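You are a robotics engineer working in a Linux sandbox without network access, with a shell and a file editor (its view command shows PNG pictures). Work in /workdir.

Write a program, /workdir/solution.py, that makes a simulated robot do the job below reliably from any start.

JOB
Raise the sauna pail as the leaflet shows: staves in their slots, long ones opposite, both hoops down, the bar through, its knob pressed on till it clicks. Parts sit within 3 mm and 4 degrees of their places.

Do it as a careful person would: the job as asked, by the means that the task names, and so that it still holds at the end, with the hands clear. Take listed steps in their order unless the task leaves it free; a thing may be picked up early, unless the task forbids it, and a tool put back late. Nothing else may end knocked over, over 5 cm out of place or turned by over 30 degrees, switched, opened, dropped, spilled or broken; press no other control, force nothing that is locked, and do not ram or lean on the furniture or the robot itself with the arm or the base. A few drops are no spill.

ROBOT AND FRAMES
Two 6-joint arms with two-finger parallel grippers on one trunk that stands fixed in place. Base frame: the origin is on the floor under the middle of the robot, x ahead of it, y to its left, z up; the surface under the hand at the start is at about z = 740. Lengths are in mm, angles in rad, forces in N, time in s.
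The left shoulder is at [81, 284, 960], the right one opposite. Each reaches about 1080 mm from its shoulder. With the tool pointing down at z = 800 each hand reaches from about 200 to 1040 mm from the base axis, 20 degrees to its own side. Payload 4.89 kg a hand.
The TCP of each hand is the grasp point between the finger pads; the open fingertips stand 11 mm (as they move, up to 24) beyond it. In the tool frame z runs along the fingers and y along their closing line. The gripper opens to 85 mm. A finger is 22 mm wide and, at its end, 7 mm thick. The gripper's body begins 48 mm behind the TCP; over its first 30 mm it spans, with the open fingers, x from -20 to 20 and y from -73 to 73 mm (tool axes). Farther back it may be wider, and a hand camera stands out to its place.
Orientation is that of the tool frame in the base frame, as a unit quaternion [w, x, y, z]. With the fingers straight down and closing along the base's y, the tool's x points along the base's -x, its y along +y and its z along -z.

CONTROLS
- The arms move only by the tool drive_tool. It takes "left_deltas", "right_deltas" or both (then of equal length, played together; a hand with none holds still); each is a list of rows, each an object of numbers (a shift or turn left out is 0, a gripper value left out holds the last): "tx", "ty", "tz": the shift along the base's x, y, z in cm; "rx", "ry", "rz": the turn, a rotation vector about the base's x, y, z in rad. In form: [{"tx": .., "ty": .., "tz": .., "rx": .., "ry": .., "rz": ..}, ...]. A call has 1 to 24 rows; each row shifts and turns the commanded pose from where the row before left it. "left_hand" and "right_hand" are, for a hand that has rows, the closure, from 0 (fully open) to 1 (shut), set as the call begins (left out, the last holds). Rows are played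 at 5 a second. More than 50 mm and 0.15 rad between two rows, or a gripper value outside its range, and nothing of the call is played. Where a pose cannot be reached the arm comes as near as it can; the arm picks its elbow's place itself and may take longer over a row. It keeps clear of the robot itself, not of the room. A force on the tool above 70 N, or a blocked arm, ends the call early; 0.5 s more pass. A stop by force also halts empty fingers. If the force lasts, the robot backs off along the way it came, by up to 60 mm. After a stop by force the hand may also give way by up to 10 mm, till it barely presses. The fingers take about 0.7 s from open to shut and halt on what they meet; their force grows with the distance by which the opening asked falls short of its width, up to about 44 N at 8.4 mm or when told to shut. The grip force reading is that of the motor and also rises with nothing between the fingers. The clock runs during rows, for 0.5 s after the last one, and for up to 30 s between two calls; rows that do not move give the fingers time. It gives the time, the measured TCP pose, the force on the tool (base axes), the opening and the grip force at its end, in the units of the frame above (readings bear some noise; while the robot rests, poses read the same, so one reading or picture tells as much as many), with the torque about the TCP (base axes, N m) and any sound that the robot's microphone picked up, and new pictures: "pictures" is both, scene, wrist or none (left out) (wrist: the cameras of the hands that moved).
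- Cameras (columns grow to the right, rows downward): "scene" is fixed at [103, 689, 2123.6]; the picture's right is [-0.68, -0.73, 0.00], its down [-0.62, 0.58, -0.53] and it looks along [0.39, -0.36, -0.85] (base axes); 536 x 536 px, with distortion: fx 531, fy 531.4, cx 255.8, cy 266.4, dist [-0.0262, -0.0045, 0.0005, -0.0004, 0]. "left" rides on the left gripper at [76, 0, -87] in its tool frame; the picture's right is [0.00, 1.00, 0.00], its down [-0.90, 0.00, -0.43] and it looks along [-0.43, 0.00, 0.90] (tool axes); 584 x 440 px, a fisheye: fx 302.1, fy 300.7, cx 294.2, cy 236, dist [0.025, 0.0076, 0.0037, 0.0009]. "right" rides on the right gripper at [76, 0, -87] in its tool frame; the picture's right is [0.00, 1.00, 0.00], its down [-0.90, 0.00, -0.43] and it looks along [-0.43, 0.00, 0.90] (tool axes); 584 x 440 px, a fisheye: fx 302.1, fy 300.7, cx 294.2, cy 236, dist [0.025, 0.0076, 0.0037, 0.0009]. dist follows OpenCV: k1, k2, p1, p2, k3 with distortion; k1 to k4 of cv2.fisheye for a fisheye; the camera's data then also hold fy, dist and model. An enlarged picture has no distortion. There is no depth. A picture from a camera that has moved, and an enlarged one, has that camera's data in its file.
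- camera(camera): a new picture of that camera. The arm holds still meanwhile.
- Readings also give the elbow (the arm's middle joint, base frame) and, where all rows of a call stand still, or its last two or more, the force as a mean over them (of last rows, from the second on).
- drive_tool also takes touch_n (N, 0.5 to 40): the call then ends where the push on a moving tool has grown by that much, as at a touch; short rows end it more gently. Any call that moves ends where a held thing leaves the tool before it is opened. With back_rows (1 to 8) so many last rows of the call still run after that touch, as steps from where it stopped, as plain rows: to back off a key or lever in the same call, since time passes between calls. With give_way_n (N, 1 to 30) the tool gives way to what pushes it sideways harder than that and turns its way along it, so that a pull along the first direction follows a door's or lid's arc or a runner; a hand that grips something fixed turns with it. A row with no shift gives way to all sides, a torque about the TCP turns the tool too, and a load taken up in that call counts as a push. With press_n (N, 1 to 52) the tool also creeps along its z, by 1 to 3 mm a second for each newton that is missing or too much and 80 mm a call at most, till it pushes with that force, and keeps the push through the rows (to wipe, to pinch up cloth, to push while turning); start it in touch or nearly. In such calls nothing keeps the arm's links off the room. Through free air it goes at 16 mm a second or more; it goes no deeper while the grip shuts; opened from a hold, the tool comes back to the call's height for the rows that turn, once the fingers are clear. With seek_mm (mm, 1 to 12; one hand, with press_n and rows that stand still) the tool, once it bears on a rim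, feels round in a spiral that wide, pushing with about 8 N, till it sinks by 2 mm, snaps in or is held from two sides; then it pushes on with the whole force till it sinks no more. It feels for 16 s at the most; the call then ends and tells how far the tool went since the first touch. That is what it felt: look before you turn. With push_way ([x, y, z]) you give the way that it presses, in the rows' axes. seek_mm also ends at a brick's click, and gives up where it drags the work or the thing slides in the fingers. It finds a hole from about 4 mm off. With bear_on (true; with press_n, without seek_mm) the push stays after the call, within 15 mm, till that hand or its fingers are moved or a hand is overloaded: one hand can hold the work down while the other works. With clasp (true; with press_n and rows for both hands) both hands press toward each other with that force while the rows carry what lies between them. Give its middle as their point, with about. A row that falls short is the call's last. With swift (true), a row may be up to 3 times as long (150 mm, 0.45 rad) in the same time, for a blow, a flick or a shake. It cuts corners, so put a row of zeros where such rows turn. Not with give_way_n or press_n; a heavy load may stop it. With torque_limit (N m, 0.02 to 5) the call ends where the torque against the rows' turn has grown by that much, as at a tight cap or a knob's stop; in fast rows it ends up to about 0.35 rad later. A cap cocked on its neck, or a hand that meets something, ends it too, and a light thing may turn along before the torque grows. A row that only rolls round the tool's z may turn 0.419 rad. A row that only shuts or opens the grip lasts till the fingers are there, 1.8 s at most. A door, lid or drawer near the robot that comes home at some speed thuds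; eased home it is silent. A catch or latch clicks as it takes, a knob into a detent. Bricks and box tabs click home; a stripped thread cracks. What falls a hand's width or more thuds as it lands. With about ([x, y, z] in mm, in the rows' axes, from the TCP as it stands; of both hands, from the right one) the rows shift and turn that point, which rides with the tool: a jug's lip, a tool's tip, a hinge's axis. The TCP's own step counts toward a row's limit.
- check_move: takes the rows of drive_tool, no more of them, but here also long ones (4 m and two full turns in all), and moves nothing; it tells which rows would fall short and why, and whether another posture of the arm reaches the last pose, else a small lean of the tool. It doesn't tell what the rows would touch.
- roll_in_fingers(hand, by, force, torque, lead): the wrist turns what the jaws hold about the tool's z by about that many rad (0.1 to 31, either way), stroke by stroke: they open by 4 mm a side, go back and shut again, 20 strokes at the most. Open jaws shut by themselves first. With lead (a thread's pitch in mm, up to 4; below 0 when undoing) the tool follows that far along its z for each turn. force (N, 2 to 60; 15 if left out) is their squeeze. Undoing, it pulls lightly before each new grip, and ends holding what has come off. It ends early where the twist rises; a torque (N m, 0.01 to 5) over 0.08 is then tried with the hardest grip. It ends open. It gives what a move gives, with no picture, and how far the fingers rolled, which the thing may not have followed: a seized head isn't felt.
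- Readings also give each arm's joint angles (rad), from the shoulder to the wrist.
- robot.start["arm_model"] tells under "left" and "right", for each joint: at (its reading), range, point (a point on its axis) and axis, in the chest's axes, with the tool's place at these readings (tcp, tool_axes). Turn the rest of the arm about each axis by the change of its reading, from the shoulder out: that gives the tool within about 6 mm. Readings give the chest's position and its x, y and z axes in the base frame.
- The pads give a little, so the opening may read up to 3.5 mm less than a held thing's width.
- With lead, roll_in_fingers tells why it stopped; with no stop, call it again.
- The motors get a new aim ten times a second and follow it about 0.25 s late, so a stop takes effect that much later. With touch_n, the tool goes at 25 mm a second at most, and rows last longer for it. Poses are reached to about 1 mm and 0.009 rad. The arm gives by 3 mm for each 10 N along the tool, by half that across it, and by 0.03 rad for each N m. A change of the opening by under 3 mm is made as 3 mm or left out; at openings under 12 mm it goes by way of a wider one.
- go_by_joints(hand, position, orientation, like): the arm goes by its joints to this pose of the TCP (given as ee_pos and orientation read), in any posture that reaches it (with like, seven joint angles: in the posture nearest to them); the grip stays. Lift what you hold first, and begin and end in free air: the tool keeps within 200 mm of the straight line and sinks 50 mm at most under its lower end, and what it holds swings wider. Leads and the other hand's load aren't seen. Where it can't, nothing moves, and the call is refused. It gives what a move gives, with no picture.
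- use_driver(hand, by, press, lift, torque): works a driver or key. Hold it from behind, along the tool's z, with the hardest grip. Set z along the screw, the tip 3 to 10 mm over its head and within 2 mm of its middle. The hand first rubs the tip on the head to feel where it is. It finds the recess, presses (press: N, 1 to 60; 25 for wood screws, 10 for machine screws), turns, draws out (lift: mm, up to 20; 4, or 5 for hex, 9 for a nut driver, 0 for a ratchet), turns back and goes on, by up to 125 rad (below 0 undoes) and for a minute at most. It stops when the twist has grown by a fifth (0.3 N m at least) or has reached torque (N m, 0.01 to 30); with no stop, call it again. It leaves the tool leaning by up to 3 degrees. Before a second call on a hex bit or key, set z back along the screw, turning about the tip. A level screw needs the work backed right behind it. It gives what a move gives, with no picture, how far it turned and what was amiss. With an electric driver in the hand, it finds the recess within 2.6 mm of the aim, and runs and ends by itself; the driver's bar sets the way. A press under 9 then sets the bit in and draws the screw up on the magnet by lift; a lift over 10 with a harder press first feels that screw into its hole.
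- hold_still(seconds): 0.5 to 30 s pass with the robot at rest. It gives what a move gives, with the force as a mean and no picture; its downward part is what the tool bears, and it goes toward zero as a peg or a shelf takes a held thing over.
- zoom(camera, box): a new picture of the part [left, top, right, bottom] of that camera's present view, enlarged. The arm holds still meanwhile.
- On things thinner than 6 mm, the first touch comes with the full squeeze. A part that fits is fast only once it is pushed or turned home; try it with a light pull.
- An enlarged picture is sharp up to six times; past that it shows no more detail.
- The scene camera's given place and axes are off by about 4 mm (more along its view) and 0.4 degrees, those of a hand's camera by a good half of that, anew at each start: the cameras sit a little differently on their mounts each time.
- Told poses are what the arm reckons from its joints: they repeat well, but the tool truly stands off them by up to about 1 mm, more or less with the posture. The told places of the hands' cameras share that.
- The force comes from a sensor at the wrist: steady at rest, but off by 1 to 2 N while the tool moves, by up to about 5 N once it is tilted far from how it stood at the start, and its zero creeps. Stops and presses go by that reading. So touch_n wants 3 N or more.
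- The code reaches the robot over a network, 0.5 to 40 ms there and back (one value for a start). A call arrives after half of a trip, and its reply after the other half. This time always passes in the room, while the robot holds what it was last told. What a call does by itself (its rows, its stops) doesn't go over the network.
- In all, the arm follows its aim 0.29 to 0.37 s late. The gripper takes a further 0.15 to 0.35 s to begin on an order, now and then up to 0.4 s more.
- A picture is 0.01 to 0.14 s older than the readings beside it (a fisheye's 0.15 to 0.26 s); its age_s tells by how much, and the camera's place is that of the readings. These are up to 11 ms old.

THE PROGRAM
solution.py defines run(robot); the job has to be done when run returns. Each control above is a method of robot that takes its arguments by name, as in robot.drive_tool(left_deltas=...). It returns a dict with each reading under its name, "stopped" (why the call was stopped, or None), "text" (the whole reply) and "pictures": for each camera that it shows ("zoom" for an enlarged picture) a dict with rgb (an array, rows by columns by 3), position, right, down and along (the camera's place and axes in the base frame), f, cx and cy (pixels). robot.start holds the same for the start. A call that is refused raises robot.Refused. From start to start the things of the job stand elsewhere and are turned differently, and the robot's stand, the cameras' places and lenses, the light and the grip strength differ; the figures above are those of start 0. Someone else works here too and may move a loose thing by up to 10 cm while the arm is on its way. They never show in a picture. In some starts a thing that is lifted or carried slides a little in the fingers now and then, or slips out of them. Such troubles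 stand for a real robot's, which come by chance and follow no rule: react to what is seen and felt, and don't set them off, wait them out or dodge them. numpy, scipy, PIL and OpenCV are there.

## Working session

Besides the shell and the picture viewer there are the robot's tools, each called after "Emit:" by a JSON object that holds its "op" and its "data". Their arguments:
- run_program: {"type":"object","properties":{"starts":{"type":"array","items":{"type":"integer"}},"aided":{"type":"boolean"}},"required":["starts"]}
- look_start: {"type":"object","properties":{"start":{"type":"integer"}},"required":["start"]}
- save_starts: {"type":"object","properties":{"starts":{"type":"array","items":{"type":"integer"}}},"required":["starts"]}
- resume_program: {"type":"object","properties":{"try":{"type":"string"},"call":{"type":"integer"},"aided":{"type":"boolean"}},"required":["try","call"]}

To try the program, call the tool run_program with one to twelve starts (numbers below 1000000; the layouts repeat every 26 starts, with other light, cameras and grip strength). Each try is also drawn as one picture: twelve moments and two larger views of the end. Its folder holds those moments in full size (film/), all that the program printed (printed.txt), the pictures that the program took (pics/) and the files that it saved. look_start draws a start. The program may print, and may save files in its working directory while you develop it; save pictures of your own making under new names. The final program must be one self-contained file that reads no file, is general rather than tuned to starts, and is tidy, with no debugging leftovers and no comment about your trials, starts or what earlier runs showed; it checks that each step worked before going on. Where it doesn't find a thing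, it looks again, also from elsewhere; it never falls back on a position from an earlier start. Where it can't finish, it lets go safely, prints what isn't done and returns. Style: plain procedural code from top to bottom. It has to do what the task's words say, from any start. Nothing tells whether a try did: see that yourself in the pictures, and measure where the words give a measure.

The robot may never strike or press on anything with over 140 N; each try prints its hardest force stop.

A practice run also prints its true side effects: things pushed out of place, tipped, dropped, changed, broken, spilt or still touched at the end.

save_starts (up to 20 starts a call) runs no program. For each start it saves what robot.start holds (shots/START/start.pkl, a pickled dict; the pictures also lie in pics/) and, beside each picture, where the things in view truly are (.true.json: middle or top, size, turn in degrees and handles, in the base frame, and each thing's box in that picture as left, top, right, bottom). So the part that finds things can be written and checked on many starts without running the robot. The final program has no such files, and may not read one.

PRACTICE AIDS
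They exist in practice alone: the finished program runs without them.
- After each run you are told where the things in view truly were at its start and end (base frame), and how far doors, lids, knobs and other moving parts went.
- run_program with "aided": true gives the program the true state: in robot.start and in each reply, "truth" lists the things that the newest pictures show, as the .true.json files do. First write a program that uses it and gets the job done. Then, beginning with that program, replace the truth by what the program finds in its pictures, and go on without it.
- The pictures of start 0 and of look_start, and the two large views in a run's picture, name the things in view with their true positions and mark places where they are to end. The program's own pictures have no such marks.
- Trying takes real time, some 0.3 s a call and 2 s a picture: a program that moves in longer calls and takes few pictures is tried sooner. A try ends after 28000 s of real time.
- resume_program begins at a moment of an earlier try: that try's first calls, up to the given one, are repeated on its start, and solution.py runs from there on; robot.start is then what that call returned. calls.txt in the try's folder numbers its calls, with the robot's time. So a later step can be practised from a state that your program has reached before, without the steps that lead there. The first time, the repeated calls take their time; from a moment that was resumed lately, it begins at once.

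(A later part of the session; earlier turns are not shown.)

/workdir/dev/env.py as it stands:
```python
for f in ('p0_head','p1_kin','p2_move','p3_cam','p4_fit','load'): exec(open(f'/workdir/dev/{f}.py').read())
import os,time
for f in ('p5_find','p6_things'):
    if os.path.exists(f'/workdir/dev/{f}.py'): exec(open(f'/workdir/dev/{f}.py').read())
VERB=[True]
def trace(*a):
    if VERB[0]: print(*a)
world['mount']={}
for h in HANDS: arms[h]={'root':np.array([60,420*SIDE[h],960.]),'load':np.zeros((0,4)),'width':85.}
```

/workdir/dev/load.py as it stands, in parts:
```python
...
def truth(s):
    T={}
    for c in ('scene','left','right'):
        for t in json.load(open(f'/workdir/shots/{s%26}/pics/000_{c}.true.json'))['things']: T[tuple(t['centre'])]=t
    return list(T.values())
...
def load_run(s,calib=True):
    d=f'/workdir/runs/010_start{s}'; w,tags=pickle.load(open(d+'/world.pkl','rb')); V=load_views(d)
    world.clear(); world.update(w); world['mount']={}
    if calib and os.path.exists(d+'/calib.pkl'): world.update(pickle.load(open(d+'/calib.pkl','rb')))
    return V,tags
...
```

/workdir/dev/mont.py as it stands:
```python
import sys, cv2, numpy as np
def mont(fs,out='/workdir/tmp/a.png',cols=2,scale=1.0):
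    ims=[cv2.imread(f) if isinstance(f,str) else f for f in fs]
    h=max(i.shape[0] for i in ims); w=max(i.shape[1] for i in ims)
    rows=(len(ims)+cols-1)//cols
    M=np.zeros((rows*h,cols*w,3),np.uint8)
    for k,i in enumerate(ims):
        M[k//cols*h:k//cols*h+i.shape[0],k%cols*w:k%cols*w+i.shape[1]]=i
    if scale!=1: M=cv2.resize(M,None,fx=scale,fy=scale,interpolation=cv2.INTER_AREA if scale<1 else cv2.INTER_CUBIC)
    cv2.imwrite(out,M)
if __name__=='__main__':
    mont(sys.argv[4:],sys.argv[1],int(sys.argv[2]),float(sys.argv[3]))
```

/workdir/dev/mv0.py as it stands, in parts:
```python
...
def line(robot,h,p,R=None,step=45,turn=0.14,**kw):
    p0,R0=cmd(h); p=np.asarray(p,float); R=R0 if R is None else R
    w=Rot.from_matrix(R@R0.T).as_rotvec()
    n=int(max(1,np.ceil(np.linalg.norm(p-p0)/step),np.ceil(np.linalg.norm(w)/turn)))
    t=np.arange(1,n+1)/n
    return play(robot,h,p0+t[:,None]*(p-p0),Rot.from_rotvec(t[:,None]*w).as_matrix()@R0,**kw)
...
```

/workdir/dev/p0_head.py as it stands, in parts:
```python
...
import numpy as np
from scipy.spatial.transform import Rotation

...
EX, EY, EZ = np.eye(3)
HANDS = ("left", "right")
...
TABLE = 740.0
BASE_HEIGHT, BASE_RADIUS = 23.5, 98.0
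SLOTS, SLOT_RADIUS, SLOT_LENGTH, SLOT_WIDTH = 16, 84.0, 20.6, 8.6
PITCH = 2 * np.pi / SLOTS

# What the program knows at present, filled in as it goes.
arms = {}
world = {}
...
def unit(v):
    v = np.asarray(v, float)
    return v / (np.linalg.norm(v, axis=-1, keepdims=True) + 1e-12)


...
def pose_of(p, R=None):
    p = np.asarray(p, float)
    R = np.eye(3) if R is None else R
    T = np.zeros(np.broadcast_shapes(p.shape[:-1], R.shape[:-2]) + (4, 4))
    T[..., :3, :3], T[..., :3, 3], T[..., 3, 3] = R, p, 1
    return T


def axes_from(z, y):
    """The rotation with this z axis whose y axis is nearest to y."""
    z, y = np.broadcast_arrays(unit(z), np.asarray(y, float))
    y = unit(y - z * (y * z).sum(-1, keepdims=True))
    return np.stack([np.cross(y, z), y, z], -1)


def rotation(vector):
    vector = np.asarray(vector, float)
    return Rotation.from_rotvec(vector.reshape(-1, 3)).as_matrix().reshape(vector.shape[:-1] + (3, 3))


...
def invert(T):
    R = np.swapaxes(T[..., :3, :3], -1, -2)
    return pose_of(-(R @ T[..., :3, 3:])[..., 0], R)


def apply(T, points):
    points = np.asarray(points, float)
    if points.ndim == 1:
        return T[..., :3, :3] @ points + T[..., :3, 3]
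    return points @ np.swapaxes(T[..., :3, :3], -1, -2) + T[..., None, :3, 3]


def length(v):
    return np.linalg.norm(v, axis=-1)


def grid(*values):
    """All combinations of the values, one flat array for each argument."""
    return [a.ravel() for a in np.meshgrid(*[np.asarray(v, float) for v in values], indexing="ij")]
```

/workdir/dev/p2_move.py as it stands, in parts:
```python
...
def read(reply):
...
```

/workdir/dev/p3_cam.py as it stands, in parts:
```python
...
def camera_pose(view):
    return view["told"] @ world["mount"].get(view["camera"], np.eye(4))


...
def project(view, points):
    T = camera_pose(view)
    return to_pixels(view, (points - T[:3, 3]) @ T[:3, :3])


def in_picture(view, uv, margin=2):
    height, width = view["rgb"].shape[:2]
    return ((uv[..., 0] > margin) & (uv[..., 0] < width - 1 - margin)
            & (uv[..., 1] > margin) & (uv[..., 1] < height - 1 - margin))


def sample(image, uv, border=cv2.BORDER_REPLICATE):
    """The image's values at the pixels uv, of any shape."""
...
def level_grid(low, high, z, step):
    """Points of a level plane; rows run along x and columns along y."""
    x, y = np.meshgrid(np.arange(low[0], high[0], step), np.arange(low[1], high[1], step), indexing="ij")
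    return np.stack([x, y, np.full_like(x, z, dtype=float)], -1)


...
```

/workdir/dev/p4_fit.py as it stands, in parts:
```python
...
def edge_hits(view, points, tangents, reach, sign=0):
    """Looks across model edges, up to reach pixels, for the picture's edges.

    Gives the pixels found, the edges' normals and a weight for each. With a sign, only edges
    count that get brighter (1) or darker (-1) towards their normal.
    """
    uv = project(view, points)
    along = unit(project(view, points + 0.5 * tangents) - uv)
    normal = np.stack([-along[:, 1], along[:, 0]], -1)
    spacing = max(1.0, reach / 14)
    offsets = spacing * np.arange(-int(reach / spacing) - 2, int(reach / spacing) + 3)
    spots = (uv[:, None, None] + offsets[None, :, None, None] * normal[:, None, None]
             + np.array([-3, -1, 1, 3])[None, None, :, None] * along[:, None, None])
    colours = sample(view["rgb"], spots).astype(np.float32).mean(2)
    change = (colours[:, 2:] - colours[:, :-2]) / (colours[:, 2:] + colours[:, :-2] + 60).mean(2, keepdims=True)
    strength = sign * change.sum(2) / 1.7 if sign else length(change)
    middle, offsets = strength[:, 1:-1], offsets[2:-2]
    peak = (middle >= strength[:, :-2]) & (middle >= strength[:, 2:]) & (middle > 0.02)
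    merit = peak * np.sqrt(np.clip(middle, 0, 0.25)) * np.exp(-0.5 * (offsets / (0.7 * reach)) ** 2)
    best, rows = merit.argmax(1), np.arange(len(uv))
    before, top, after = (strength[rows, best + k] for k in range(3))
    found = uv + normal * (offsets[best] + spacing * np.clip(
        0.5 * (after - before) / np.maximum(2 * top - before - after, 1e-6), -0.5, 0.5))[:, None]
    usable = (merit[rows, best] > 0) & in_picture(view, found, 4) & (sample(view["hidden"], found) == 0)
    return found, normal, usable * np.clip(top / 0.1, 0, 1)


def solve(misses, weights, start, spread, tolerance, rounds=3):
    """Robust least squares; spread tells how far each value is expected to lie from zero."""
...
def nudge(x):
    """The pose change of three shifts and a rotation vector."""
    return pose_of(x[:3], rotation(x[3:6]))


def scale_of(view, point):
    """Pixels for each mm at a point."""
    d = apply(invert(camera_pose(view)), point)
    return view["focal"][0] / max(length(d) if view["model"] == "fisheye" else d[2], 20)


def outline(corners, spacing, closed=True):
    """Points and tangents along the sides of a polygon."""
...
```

View /workdir/tmp/a.png

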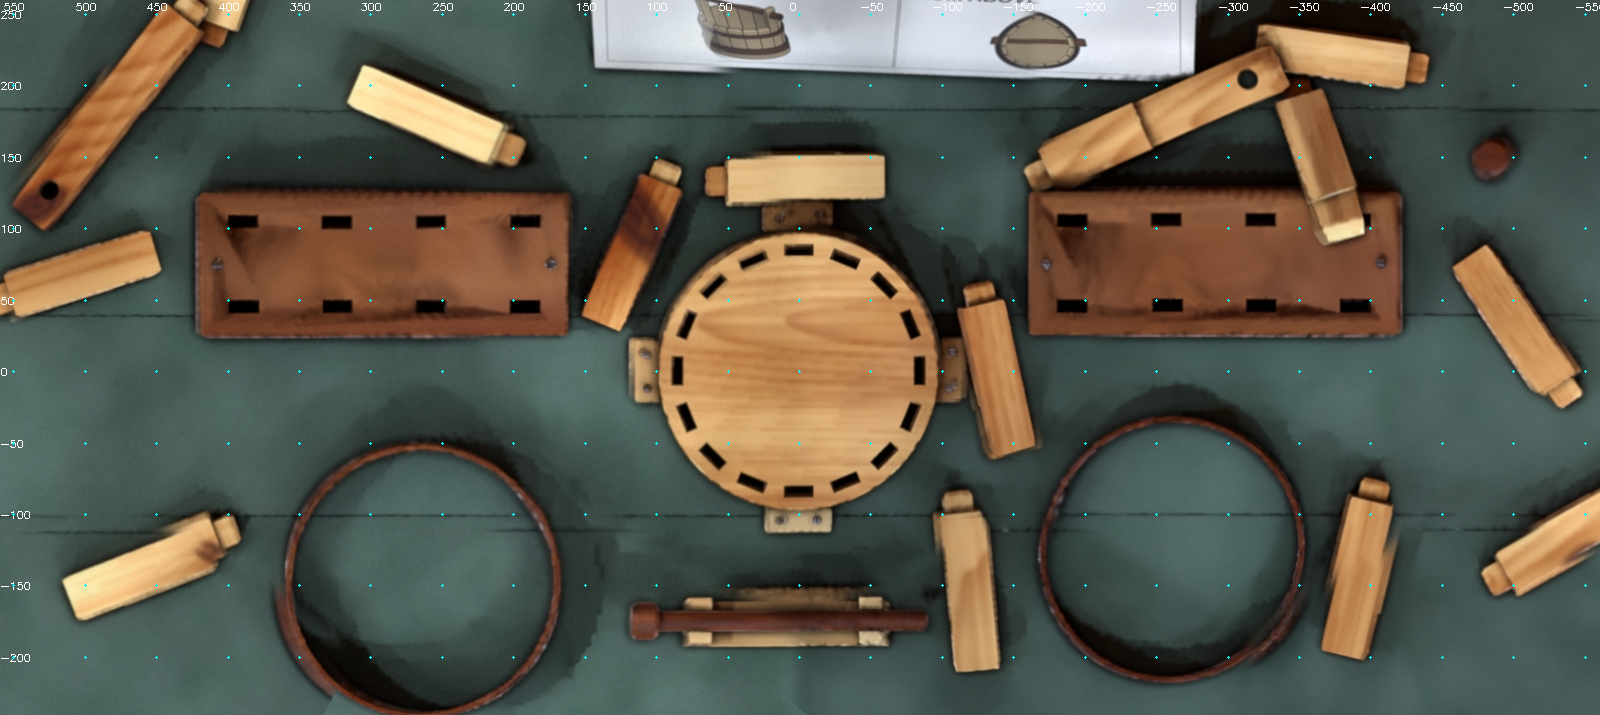

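```bash
cd /workdir; cat > tmp/m.py <<'E'
exec(open('/workdir/dev/env.py').read())
for s in SV:
    V,tags=load_run(s); B=world['base'][:3,3]*[1,1,0]
    S={'stave':np.array([t['centre'] for t in truth(s) if t['centre'][2]<790])+[0,0,6],'rack':B+np.array([(75,y*k,762) for y in (220,290,360) for k in (1,-1)]),
       'table':B+np.array([(x,y,740) for x in (-220,-130,0,350) for y in (-600,-260,260,600)]),'base':B+np.array([(0,0,764),(30,30,764)]),'leaf':B+np.array([(262,y,780) for y in range(-150,100,25)])}
    for h in HANDS:
        out=''
        for k,P in S.items():
            C=np.concatenate([sample(v['rgb'],project(v,P))[in_picture(v,project(v,P),10)] for v in V[:24] if v['camera']==h]).astype(float)
            L=np.log(C+15); w=L[:,0]-L[:,2]
            out+=' %s R%s w%s'%(k,np.percentile(C[:,0],[10,50,90]).astype(int),np.percentile(w,[10,50,90] if k in('stave','table') else [50]).round(2))
        if h=='left' or s<5: print(s,h[0],out)
E
python3 tmp/m.py
```

```text
0 l  stave R[191 241 254] w[0.39 0.73 0.95] rack R[118 143 163] w[0.89] table R[52 83 99] w[-0.04 -0.02  0.06] base R[167 193 221] w[0.95] leaf R[215 237 255] w[0.09]
0 r  stave R[182 212 232] w[0.48 0.66 0.92] rack R[114 123 135] w[0.83] table R[39 71 83] w[-0.09 -0.07  0.18] base R[145 179 228] w[0.84] leaf R[105 213 238] w[0.01]
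1 l  stave R[114 247 255] w[0.34 0.84 0.92] rack R[129 153 166] w[0.85] table R[44 83 94] w[-0.08 -0.07 -0.03] base R[223 238 253] w[0.81] leaf R[176 253 255] w[0.03]
1 r  stave R[182 215 253] w[0.48 0.81 0.92] rack R[134 145 252] w[0.78] table R[30 73 86] w[-0.08 -0.05  0.07] base R[206 220 234] w[0.87] leaf R[145 217 247] w[0.03]
2 l  stave R[162 202 232] w[0.39 0.92 1.04] rack R[116 131 144] w[0.96] table R[38 71 86] w[-0.    0.03  0.08] base R[188 200 221] w[0.92] leaf R[ 91 227 231] w[0.11]
2 r  stave R[195 211 239] w[0.5  0.91 1.02] rack R[ 88 128 140] w[0.96] table R[34 77 85] w[0.02 0.03 0.12] base R[192 199 224] w[0.98] leaf R[ 85 220 238] w[0.12]
4 l  stave R[ 84 187 225] w[0.56 0.81 0.96] rack R[ 58 112 213] w[0.8] table R[50 60 76] w[-0.13 -0.11 -0.08] base R[171 178 196] w[0.79] leaf R[133 196 207] w[0.01]
4 r  stave R[189 228 254] w[0.54 0.81 1.05] rack R[126 137 147] w[0.9] table R[34 74 85] w[-0.03 -0.01  0.13] base R[203 221 248] w[0.89] leaf R[158 232 251] w[0.08]
7 l  stave R[150 212 243] w[0.28 0.63 0.88] rack R[ 53 133 223] w[0.84] table R[35 81 99] w[-0.13 -0.1   0.13] base R[177 202 244] w[0.78] leaf R[160 186 216] w[0.01]
9 l  stave R[ 86 192 212] w[0.42 0.62 0.91] rack R[103 114 123] w[0.89] table R[32 59 72] w[-0.06 -0.03  0.21] base R[166 175 189] w[0.86] leaf R[107 187 209] w[0.07]
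14 l  stave R[199 232 246] w[0.33 0.64 0.93] rack R[126 158 173] w[0.92] table R[ 50  92 112] w[-0.01  0.01  0.74] base R[211 235 244] w[0.87] leaf R[ 83 228 239] w[0.12]
15 l  stave R[119 226 248] w[0.38 0.73 0.94] rack R[107 125 151] w[0.83] table R[ 46  85 101] w[-0.12 -0.11  0.06] base R[196 234 247] w[0.77] leaf R[ 70 215 230] w[0.]
19 l  stave R[137 206 247] w[0.5  0.62 0.92] rack R[112 127 145] w[0.8] table R[56 76 88] w[-0.14 -0.11  0.41] base R[174 205 214] w[0.81] leaf R[188 214 229] w[-0.]
23 l  stave R[107 215 254] w[0.41 0.74 0.83] rack R[107 130 147] w[0.76] table R[46 72 85] w[-0.19 -0.17 -0.12] base R[193 209 226] w[0.71] leaf R[142 224 240] w[-0.04]
```

```bash
cd /workdir/runs/005_start0; python3 ../../dev/mont.py /workdir/tmp/a.png 4 0.7 bar_z0.png bar_z1.png bar_z2.png bar2_z0.png knob_z0.png knob2_z0.png hoop_z0.png long2_z0.png
```

```text
(no output)
```

View /workdir/tmp/a.png

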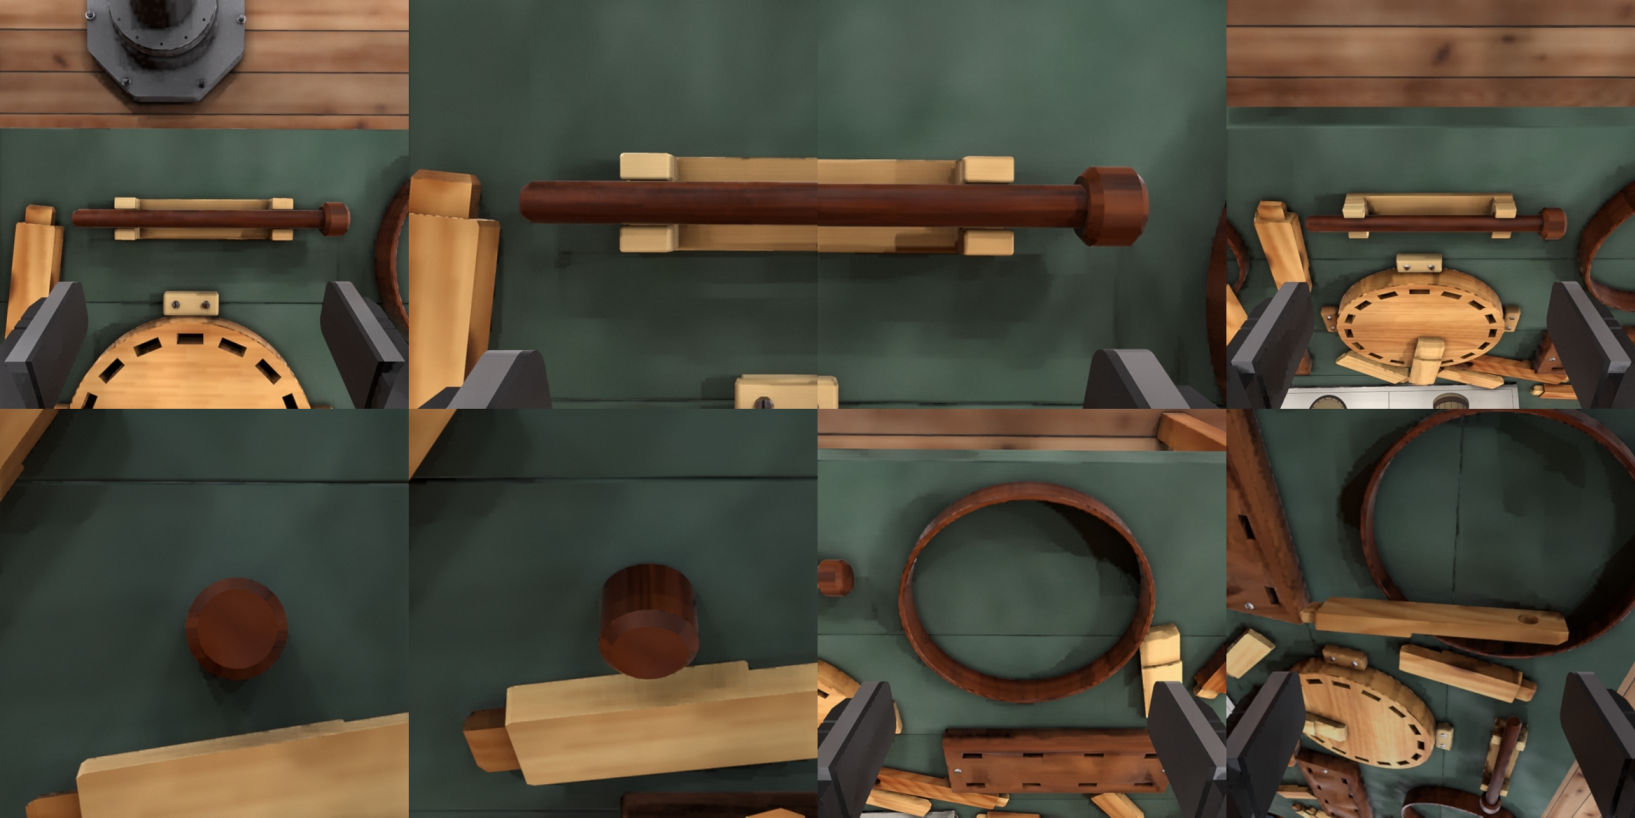

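```bash
cd /workdir/dev; python3 - <<'E'
s=open('p0_head.py').read()
s=s.replace("from scipy.spatial.transform import Rotation","from scipy.spatial import ConvexHull\nfrom scipy.spatial.transform import Rotation")
s=s.replace("BASE_HEIGHT, BASE_RADIUS = 23.5, 98.0","BASE_HEIGHT, BASE_RADIUS = 24.0, 98.0")
s=s.replace("PITCH = 2 * np.pi / SLOTS\n","""PITCH = 2 * np.pi / SLOTS
# A stave's frame lies in its shoulder: x points out of the pail and z up the stave.
TENON, STEP, TOP = 14.0, 73.0, {"short": 109.0, "long": 179.0}
""")
open('p0_head.py','w').write(s)
s=open('p4_fit.py').read()
s=s.replace('''    Gives the pixels found, the edges' normals and a weight for each. With a sign, only edges
    count that get brighter (1) or darker (-1) towards their normal.
''','''    Gives the pixels found, the edges' normals and a weight for each. A sign favours edges that
    get redder (1) or less red (-1) towards their normal.
''')
s=s.replace('''    strength = sign * change.sum(2) / 1.7 if sign else length(change)
''','''    strength = length(change) * np.where(np.reshape(sign, (-1, 1)) * change[..., 0] < 0, 0.15, 1.0)
''')
open('p4_fit.py','w').write(s)
E
cat > p5_find.py <<'E'
# ---------------------------------------------------------------- models of the parts
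def solid(pieces, spacing):
    """A body of convex pieces, each given by its corners: its planes and points along its edges."""
    planes = [np.unique(ConvexHull(corners).equations.round(4), axis=0) for corners in pieces]
    edges = []
    for corners, faces in zip(pieces, planes):
        on = np.abs(corners @ faces[:, :3].T + faces[:, 3]) < 0.05
        for a, b in itertools.combinations(range(len(faces)), 2):
            ends = corners[on[:, a] & on[:, b]]
            if len(ends) == 2:
                points, tangents = outline(ends, spacing, closed=False)
                share = length(ends[1] - ends[0]) / len(points) / spacing
                edges += [(p, t, faces[[a, b], :3], share) for p, t in zip(points, tangents)]
    points, tangents, normals, shares = map(np.array, zip(*edges))
    beside = points[:, None] + 0.3 * normals - 0.05 * unit(normals[:, ::-1] - normals)
    buried = np.any([(beside @ faces[:, :3].T + faces[:, 3] < 0.01).all(2).any(1) for faces in planes], 0)
    return {"planes": planes, "corners": np.concatenate(pieces), "points": points[~buried],
            "tangents": tangents[~buried], "normals": normals[~buried], "shares": shares[~buried]}


def stave_section(radius, z):
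    """Corners of a stave's cross-section where its outer face has this radius."""
    outer = [(radius - SLOT_RADIUS, 0, z)]
    outer += [(0.9813 * radius - SLOT_RADIUS, side * (0.1953 * radius - 0.27), z) for side in (-1, 1)]
    return outer + [(-7, side * 14.77, z) for side in (-1, 1)]


def stave_model(top, spacing):
    tenon = [(a * x, b * y, z) for x, y, z in ((4, 9.75, 0), (4, 9.75, 2.5 - TENON), (2.5, 8.25, -TENON))
             for a in (-1, 1) for b in (-1, 1)]
    lower = stave_section(91, 0) + stave_section(91, STEP)
    upper = stave_section(88, STEP) + stave_section(88, top - 8)[:3] + stave_section(83, top)
    model = solid([np.array(piece, float) for piece in (tenon, lower, upper)], spacing)
    model["shares"] *= np.where(np.abs(model["tangents"][:, 2]) < 0.9, 2, 1) * np.where(model["points"][:, 2] < 0, 1.5, 1)
    return model


def blocked(model, points, ways):
    """Which rays, from points along ways in the model's frame, run into it."""
    hit = np.zeros(len(points), bool)
    for faces in model["planes"]:
        rate = ways @ faces[:, :3].T + 1e-9
        t = -(points @ faces[:, :3].T + faces[:, 3]) / rate
        hit |= np.where(rate < 0, t, 0).max(1) < np.where(rate > 0, t, np.inf).min(1)
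    return hit


def visible_edges(model, T, eye, creases=0.0):
    """Points, tangents and weights of the edges seen from eye, and which are on the outline.

    The tangents run so that the body lies towards the normals that edge_hits gives.
    """
    sight = unit(apply(invert(T), eye) - model["points"])
    facing = (model["normals"] * sight[:, None]).sum(2)
    rim = facing.min(1) <= 0
    sharp = (facing.min(1) > 0.2) & ((model["normals"][:, 0] * model["normals"][:, 1]).sum(1) < 0.9)
    k = np.flatnonzero((facing.max(1) > 0) & (rim | (sharp & (creases > 0))))
    outward = unit(model["normals"][k].sum(1))
    clear = ~blocked(model, model["points"][k] + 0.3 * outward, sight[k])
    k, outward = k[clear], outward[clear]
    tangents = model["tangents"][k]
    across = np.cross(sight[k], tangents)
    tangents = tangents * np.sign((across * outward).sum(1))[:, None]
    weights = model["shares"][k] * length(across) * np.where(rim[k], 1, creases)
    return apply(T, model["points"][k]), tangents @ T[:3, :3].T, weights, rim[k]


def fit_model(model, T, views, reaches, sign=1, spread=(6, 6, 6, 0.1, 0.1, 0.15), covers=()):
    """Moves a model onto the edges in the views. Gives its pose and the share of its edges found.

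    Edges are sought within each of the reaches in turn; covers are models with poses that may hide them.
    """
    pivot = pose_of((model["corners"].min(0) + model["corners"].max(0)) / 2)
    for reach in reaches:
        hits = []
        for view in views:
            eye, scale = camera_pose(view)[:3, 3], scale_of(view, (T @ pivot)[:3, 3])
            points, tangents, weights, rim = visible_edges(model, T, eye, 0.5 * (reach < 2))
            uv = project(view, points)
            shown = in_picture(view, uv, 5) & (sample(view["hidden"], uv) == 0)
            for cover, pose in covers:
                shown &= ~blocked(cover, apply(invert(pose), points), (eye - points) @ pose[:3, :3])
            if shown.sum() > 5:
                found, normal, firm = edge_hits(view, points[shown], tangents[shown], reach * scale + 1, sign * rim[shown])
                hits.append((view, apply(invert(T @ pivot), points[shown]), found, normal, scale, weights[shown], firm))
        if not hits:
            return T, 0.0

        def misses(x):
            moved = T @ pivot @ nudge(x)
            return np.concatenate([((project(view, apply(moved, points)) - found) * normal).sum(1) / scale
                                   for view, points, found, normal, scale, _, _ in hits])

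        weights, firm = (np.concatenate([hit[k] for hit in hits]) for k in (5, 6))
        x = solve(misses, weights * firm / reach, np.zeros(6), np.array(spread, float), 0.8 * reach)
        miss, T = misses(x), T @ pivot @ nudge(x) @ invert(pivot)
    return T, (weights * firm / (1 + (miss / 0.8) ** 2)).sum() / weights.sum()


STAVES = {kind: stave_model(top, 5.0) for kind, top in TOP.items()}
ROUGH_STAVES = {kind: stave_model(top, 9.0) for kind, top in TOP.items()}


def stave_middle(kind):
    return np.array([0, 0, (TOP[kind] - TENON) / 2])


# ---------------------------------------------------------------- finding staves
PLAN_LEVEL, PLAN_STEP, PLAN_TURNS = TABLE + 15, 1.25, 48


def warmth(rgb):
    """Near zero on the bench's top and on paper, above 0.3 on wood."""
    rgb = rgb.astype(np.float32) + 15
    return np.log(rgb[..., 0] / rgb[..., 2])


def plan_view(view, centre, radius):
    """The view laid flat on the bench, with the strength of its edges in 16 directions."""
    low = centre[:2] - radius
    points = level_grid(low, centre[:2] + radius, PLAN_LEVEL, PLAN_STEP)
    uv = project(view, points)
    seen = in_picture(view, uv) & (sample(view["hidden"], uv) == 0)
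    blur = max(0.5, 0.45 * PLAN_STEP * scale_of(view, centre))
    rgb = sample(cv2.GaussianBlur(view["rgb"], (0, 0), blur), uv)
    shades = np.dstack([np.log(rgb[..., 0].astype(np.float32) + 15), 0.6 * warmth(rgb)])
    slopes = [cv2.Sobel(shades, -1, dx, 1 - dx) * seen[..., None] for dx in (0, 1)]
    plan = {"view": view, "eye": camera_pose(view)[:3, 3], "low": low, "seen": seen, "rgb": rgb, "slopes": slopes}
    edges = [cv2.dilate(edge_strength(plan, k * np.pi / 8), np.ones((3, 3))) for k in range(16)]
    plan["edges"] = (100 * np.where(seen, edges, 0.45)).astype(np.uint8)
    return plan


def edge_strength(plan, angle):
    """From 0 to 1 where the plan gets lighter or warmer in this direction."""
    c, s = float(np.cos(angle)), float(np.sin(angle))
    dx, dy = plan["slopes"]
    rise = cv2.addWeighted(dx, c, dy, s, 0) - 0.8 * np.abs(cv2.addWeighted(dy, c, dx, -s, 0))
    return np.sqrt(np.clip(np.maximum(rise[..., 0], rise[..., 1]) - 0.08, 0, 1))


def plan_spots(plan, points):
    """Row and column of the plan at which points appear."""
    eye = plan["eye"]
    flat = eye[:2] + (points[..., :2] - eye[:2]) * ((eye[2] - PLAN_LEVEL) / (eye[2] - points[..., 2:]))
    return (flat - plan["low"]) / PLAN_STEP


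def cells(spots, size):
    index = np.clip(np.rint(spots).astype(int), 0, size - 1)
    return index[..., 0], index[..., 1]


def strip_maps(plan):
    """For each direction, how much the plan looks like a strip of light wood that runs this way.

    Each map is turned so that its strips run down the rows.
    """
    size = len(plan["seen"])
    wood = np.clip((warmth(plan["rgb"]) - 0.1) / 0.15, 0, 1) * np.clip(plan["rgb"][..., 0] / np.float32(170), 0.5, 1)
    maps = np.zeros((PLAN_TURNS, size, size), np.uint8)
    for k in range(PLAN_TURNS):
        angle = k * np.pi / PLAN_TURNS
        layers = np.dstack([edge_strength(plan, angle + np.pi / 2), edge_strength(plan, angle - np.pi / 2), wood])
        layers = cv2.warpAffine(layers, cv2.getRotationMatrix2D(2 * ((size - 1) / 2,), -np.degrees(angle), 1), (size, size))
        rising, falling = (cv2.blur(cv2.dilate(layers[..., side], np.ones((1, 2))), (1, 55)) for side in (0, 1))
        pairs = [np.minimum(np.roll(rising, half, 1), np.roll(falling, -half, 1)) * (1 if half > 11 else 0.85)
                 * cv2.blur(layers[..., 2], (2 * half - 5, 55)) for half in (6, 7.5, 9, 10.5, 12, 13, 14, 15, 16, 17)
                 for half in [int(half)]]
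        maps[k] = 100 * np.max(pairs, 0)
    return maps


def strip_score(plan, middles, ways):
    """The strip maps' values for axes through middles along ways; NaN where the plan doesn't show them."""
    size = len(plan["seen"])
    spots = plan_spots(plan, middles)
    way = plan_spots(plan, middles + ways) - spots
    k = np.rint(np.arctan2(way[..., 1], way[..., 0]) * PLAN_TURNS / np.pi).astype(int) % PLAN_TURNS
    c, s, d = np.cos(k * np.pi / PLAN_TURNS), np.sin(k * np.pi / PLAN_TURNS), spots - (size - 1) / 2
    turned_spots = np.stack([c * d[..., 0] + s * d[..., 1], c * d[..., 1] - s * d[..., 0]], -1) + (size - 1) / 2
    return np.where(plan["seen"][cells(spots, size)], plan["strips"][(k, *cells(turned_spots, size))] / 100, np.nan)


def strip_axes(plans):
    """Axes in space, as middle and direction, along which the plans agree on a strip of wood."""
    found = []
    height, slope = grid(np.arange(TABLE + 7, TABLE + 62, 3), np.tan(np.radians(np.arange(-32, 33, 4))))
    possible = height - 30 * np.abs(slope) > TABLE + 6
    height, slope = height[possible], slope[possible]
    for plan in plans:
        strips, size = plan["strips"], len(plan["seen"])
        peaks = []
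        for k, layer in enumerate(strips):
            smooth = cv2.blur(layer.astype(np.float32), (3, 9))
            rows, columns = np.nonzero((smooth == cv2.dilate(smooth, np.ones((31, 7)))) & (smooth > 28))
            d = np.stack([rows, columns, 0 * rows], -1) - [(size - 1) / 2, (size - 1) / 2, 0]
            way = rotation(EZ * k * np.pi / PLAN_TURNS)
            flat = (d @ way.T)[:, :2] + (size - 1) / 2
            peaks += [(value, np.append(plan["low"] + PLAN_STEP * spot, PLAN_LEVEL), way[:, 0])
                      for value, spot in zip(smooth[rows, columns], flat)]
        for _, spot, way in distinct_axes(peaks, 60):
            ray = (spot - plan["eye"]) / (PLAN_LEVEL - plan["eye"][2])
            middles = plan["eye"] + (height - plan["eye"][2])[:, None] * ray
            ways = unit(way + slope[:, None] * ray)
            scores = np.array([np.mean([strip_score(other, middles + d * ways, ways) for d in (-10, 10)], 0) for other in plans])
            count = np.isfinite(scores).sum(0)
            merit = np.nansum(scores, 0) / (count + 0.3) * (count > 1) - 0.001 * (height - TABLE) - 0.1 * np.abs(slope)
            best = merit.argmax()
            found.append((merit[best], middles[best], ways[best]))
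    return distinct_axes([axis for axis in found if axis[0] > 0.22], 45)


def distinct_axes(axes, most):
    """The best of the axes (merit, point, direction), leaving out those that repeat a better one."""
    kept = []
    for merit, point, way in sorted(axes, key=lambda axis: -axis[0]):
        if kept:
            points, ways = (np.array([axis[k] for axis in kept]) for k in (1, 2))
            along = ((point - points) * ways).sum(1)
            aside = length(point - points - along[:, None] * ways)
            if ((np.abs(ways @ way) > 0.985) & (np.abs(along) < 50) & (aside < 6)).any():
                continue
        kept.append((merit, point, way))
        if len(kept) == most:
            break
    return kept


def outline_score(model, T, shifts, plans):
    """Mean strength of the plans' edges under the model's outline, for each shift of its pose T."""
    total, weight = 0.0, 0.0
    for plan in plans:
        points, tangents, weights, _ = visible_edges(model, T, plan["eye"])
        way = plan_spots(plan, points + tangents) - plan_spots(plan, points)
        k = np.rint(np.arctan2(-way[:, 0], way[:, 1]) * 8 / np.pi).astype(int) % 16
        spots = plan_spots(plan, points + shifts[:, None])
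        total, weight = total + plan["edges"][(k, *cells(spots, len(plan["seen"])))] @ weights, weight + weights.sum()
    return total / weight / 100


def lying_guesses(middle, way, plans):
    """For each kind, the best pose of a stave that lies on this axis, with its score."""
    shifts = np.arange(-75, 76, 2.0)[:, None] * way
    flat = axes_from(way, np.cross(EZ, way))

    def scored(kind, R):
        T = pose_of(middle - R @ stave_middle(kind), R)
        scores = outline_score(ROUGH_STAVES[kind], T, shifts, plans)
        return scores.max(), kind, pose_of(shifts[scores.argmax()]) @ T

    rolls = [flat @ rotation(EZ * np.radians(roll)) for roll in (0, -22, 22, -50, 50, 90)]
    R = max((scored("short", R) for R in rolls), key=lambda guess: guess[0])[2][:3, :3]
    return [max((scored(kind, R @ np.diag(signs)) for signs in FLIPS), key=lambda guess: guess[0]) for kind in TOP]


FLIPS = ((1, 1, 1), (-1, -1, 1), (1, -1, -1), (-1, 1, -1))
E
cat > ../tmp/m.py <<'E'
exec(open('/workdir/dev/env.py').read())
print({k:len(m['points']) for k,m in STAVES.items()},{k:len(m['points']) for k,m in ROUGH_STAVES.items()},[len(p) for p in STAVES['short']['planes']])
def draw(im,v,model,T,col,cre=0):
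    p,t,w,rim=visible_edges(model,T,camera_pose(v)[:3,3],cre)
    for a,b in zip(project(v,p-2*t),project(v,p+2*t)): cv2.line(im,tuple((a*16).astype(int)),tuple((b*16).astype(int)),col,1,cv2.LINE_AA,4)
V,tags=load_run(7)
ims=[]
for idx in ((6,8,10),(13,15,17)):
    c=tags[idx[0]][3]; t=time.time()
    plans=[plan_view(V[i],c,270) for i in idx]; t1=time.time()
    for p in plans: p['strips']=strip_maps(p)
    t2=time.time(); A=strip_axes(plans); t3=time.time()
    G=[lying_guesses(m,w,plans) for _,m,w in A]; print(t1-t,t2-t1,t3-t2,time.time()-t3,len(A))
    for a,g in list(zip(A,G))[:14]: print(round(a[0],2),a[1],a[2],[(round(x[0],2),apply(x[2],stave_middle(x[1]))) for x in g])
    for i in idx:
        im=shown(V[i])
        for g in G:
            g=max(g,key=lambda x:x[0])
            if g[0]>0.55: draw(im,V[i],STAVES[g[1]],g[2],(255,255,0) if g[0]>.7 else (255,0,255))
        ims.append(im)
mont(ims,cols=3,scale=0.9)
E
python3 ../tmp/m.py
```

```text
{'short': 247, 'long': 373} {'short': 135, 'long': 207} [10, 7, 15]
0.11441636085510254 1.4297833442687988 0.2872943878173828 0.8899593353271484 45
0.85 [808.96 425.98 780.  ] [1. 0. 0.] [(np.float64(0.83), array([817.96, 425.98, 780.  ])), (np.float64(0.7), array([781.96, 425.98, 780.  ]))]
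0.85 [848.46  95.14 747.  ] [-0.75  0.66  0.  ] [(np.float64(1.0), array([862.75,  82.62, 747.  ])), (np.float64(0.66), array([837.18, 105.03, 747.  ]))]
0.84 [866.28  79.94 753.  ] [-0.75  0.66  0.  ] [(np.float64(0.99), array([861.02,  84.55, 753.  ])), (np.float64(0.67), array([835.45, 106.97, 753.  ]))]
0.77 [770.98 263.5  771.  ] [0.95 0.32 0.  ] [(np.float64(0.87), array([828.74, 283.11, 771.  ])), (np.float64(0.95), array([798.44, 272.82, 771.  ]))]
0.76 [793.07 427.61 771.  ] [-1.    0.01  0.07] [(np.float64(0.96), array([818.  , 427.37, 769.22])), (np.float64(0.73), array([784.09, 427.69, 771.64]))]
0.74 [838.67 286.9  774.  ] [0.95 0.32 0.  ] [(np.float64(0.85), array([828.26, 283.37, 774.  ])), (np.float64(0.96), array([797.95, 273.08, 774.  ]))]
0.73 [833.71 171.98 756.  ] [-0.75  0.66  0.07] [(np.float64(0.93), array([829.95, 175.26, 756.34])), (np.float64(0.72), array([802.87, 198.85, 758.82]))]
0.69 [851.84  94.28 753.  ] [-0.78  0.6   0.2 ] [(np.float64(0.75), array([861.93,  86.52, 750.39])), (np.float64(0.56), array([840.19, 103.24, 756.02]))]
0.65 [847.31  97.71 753.  ] [-0.69  0.69 -0.22] [(np.float64(0.68), array([858.96,  85.92, 756.77])), (np.float64(0.59), array([886.37,  58.18, 765.65]))]
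0.64 [805.24 275.99 774.  ] [0.89 0.32 0.34] [(np.float64(0.63), array([834.47, 286.59, 785.06])), (np.float64(0.63), array([804.35, 275.67, 773.66]))]
0.63 [754.68 181.39 759.  ] [-0.96  0.25  0.07] [(np.float64(0.63), array([773.01, 176.55, 757.64])), (np.float64(0.61), array([805.8 , 167.91, 755.19]))]
0.62 [827.53 428.19 774.  ] [ 0.94 -0.09  0.32] [(np.float64(0.59), array([803.99, 430.44, 765.88])), (np.float64(0.56), array([771.98, 433.5 , 754.85]))]
0.61 [809.23 425.4  780.  ] [ 0.94 -0.09  0.32] [(np.float64(0.67), array([813.95, 424.95, 781.6 ])), (np.float64(0.58), array([779.99, 428.2 , 770.1 ]))]
0.61 [879.14 225.23 753.  ] [-0.2   0.98  0.  ] [(np.float64(0.99), array([883.24, 204.63, 753.  ])), (np.float64(0.65), array([876.21, 239.94, 753.  ]))]
0.10913658142089844 1.372708797454834 0.2519700527191162 0.8495738506317139 45
0.89 [766.88 -75.24 750.  ] [0.92 0.38 0.  ] [(np.float64(0.94), array([767.81, -74.86, 750.  ])), (np.float64(0.7), array([804.76, -59.55, 750.  ]))]
0.83 [864.02  79.82 747.  ] [-0.75  0.66  0.  ] [(np.float64(0.92), array([861.77,  81.8 , 747.  ])), (np.float64(0.76), array([836.21, 104.22, 747.  ]))]
0.81 [846.1  -43.59 771.  ] [-0.76  0.63 -0.14] [(np.float64(0.79), array([892.58, -82.15, 779.58])), (np.float64(0.9), array([866.67, -60.66, 774.8 ]))]
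0.81 [890.38 -83.62 786.  ] [-0.75  0.64 -0.19] [(np.float64(0.87), array([889.63, -82.98, 785.81])), (np.float64(0.92), array([865.71, -62.65, 779.6 ]))]
0.75 [897.72 -90.54 789.  ] [-0.75  0.66  0.  ] [(np.float64(0.78), array([889.45, -83.29, 789.  ])), (np.float64(0.74), array([862.38, -59.55, 789.  ]))]
0.67 [764.5  -77.38 753.  ] [0.87 0.45 0.2 ] [(np.float64(0.75), array([758.39, -80.5 , 751.59])), (np.float64(0.53), array([789.79, -64.43, 758.83]))]
0.66 [865.19 -60.7  777.  ] [-0.81  0.57  0.14] [(np.float64(0.62), array([888.7 , -77.2 , 772.95])), (np.float64(0.69), array([870.87, -64.69, 776.02]))]
0.64 [820.7  -21.59 765.  ] [-0.81  0.57  0.14] [(np.float64(0.61), array([845.87, -39.13, 760.58])), (np.float64(0.63), array([875.1 , -59.51, 755.45]))]
0.62 [865.25  77.56 753.  ] [-0.78  0.61 -0.14] [(np.float64(0.7), array([859.79,  81.82, 752.03])), (np.float64(0.62), array([833.25, 102.55, 747.34]))]
0.6 [843.64 -43.01 774.  ] [-0.55  0.65 -0.52] [(np.float64(0.69), array([831.03, -27.97, 762.01])), (np.float64(0.63), array([857.35, -59.36, 787.03]))]
0.59 [ 842.8  -108.03  771.  ] [0.28 0.96 0.07] [(np.float64(0.68), array([850.92, -80.26, 773.06])), (np.float64(0.54), array([861.  , -45.8 , 775.62]))]
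0.59 [833.24 -36.07 780.  ] [-0.56  0.65 -0.51] [(np.float64(0.72), array([827.13, -28.89, 774.35])), (np.float64(0.68), array([854.93, -61.56, 800.03]))]
0.58 [893.81 -85.7  783.  ] [-0.78  0.42  0.46] [(np.float64(0.51), array([893.03, -85.28, 783.46])), (np.float64(0.5), array([867.96, -71.86, 798.15]))]
0.58 [895.5  -87.76 786.  ] [-0.52  0.64 -0.57] [(np.float64(0.63), array([891.87, -83.28, 782.03])), (np.float64(0.61), array([875.27, -62.79, 763.9 ]))]
```

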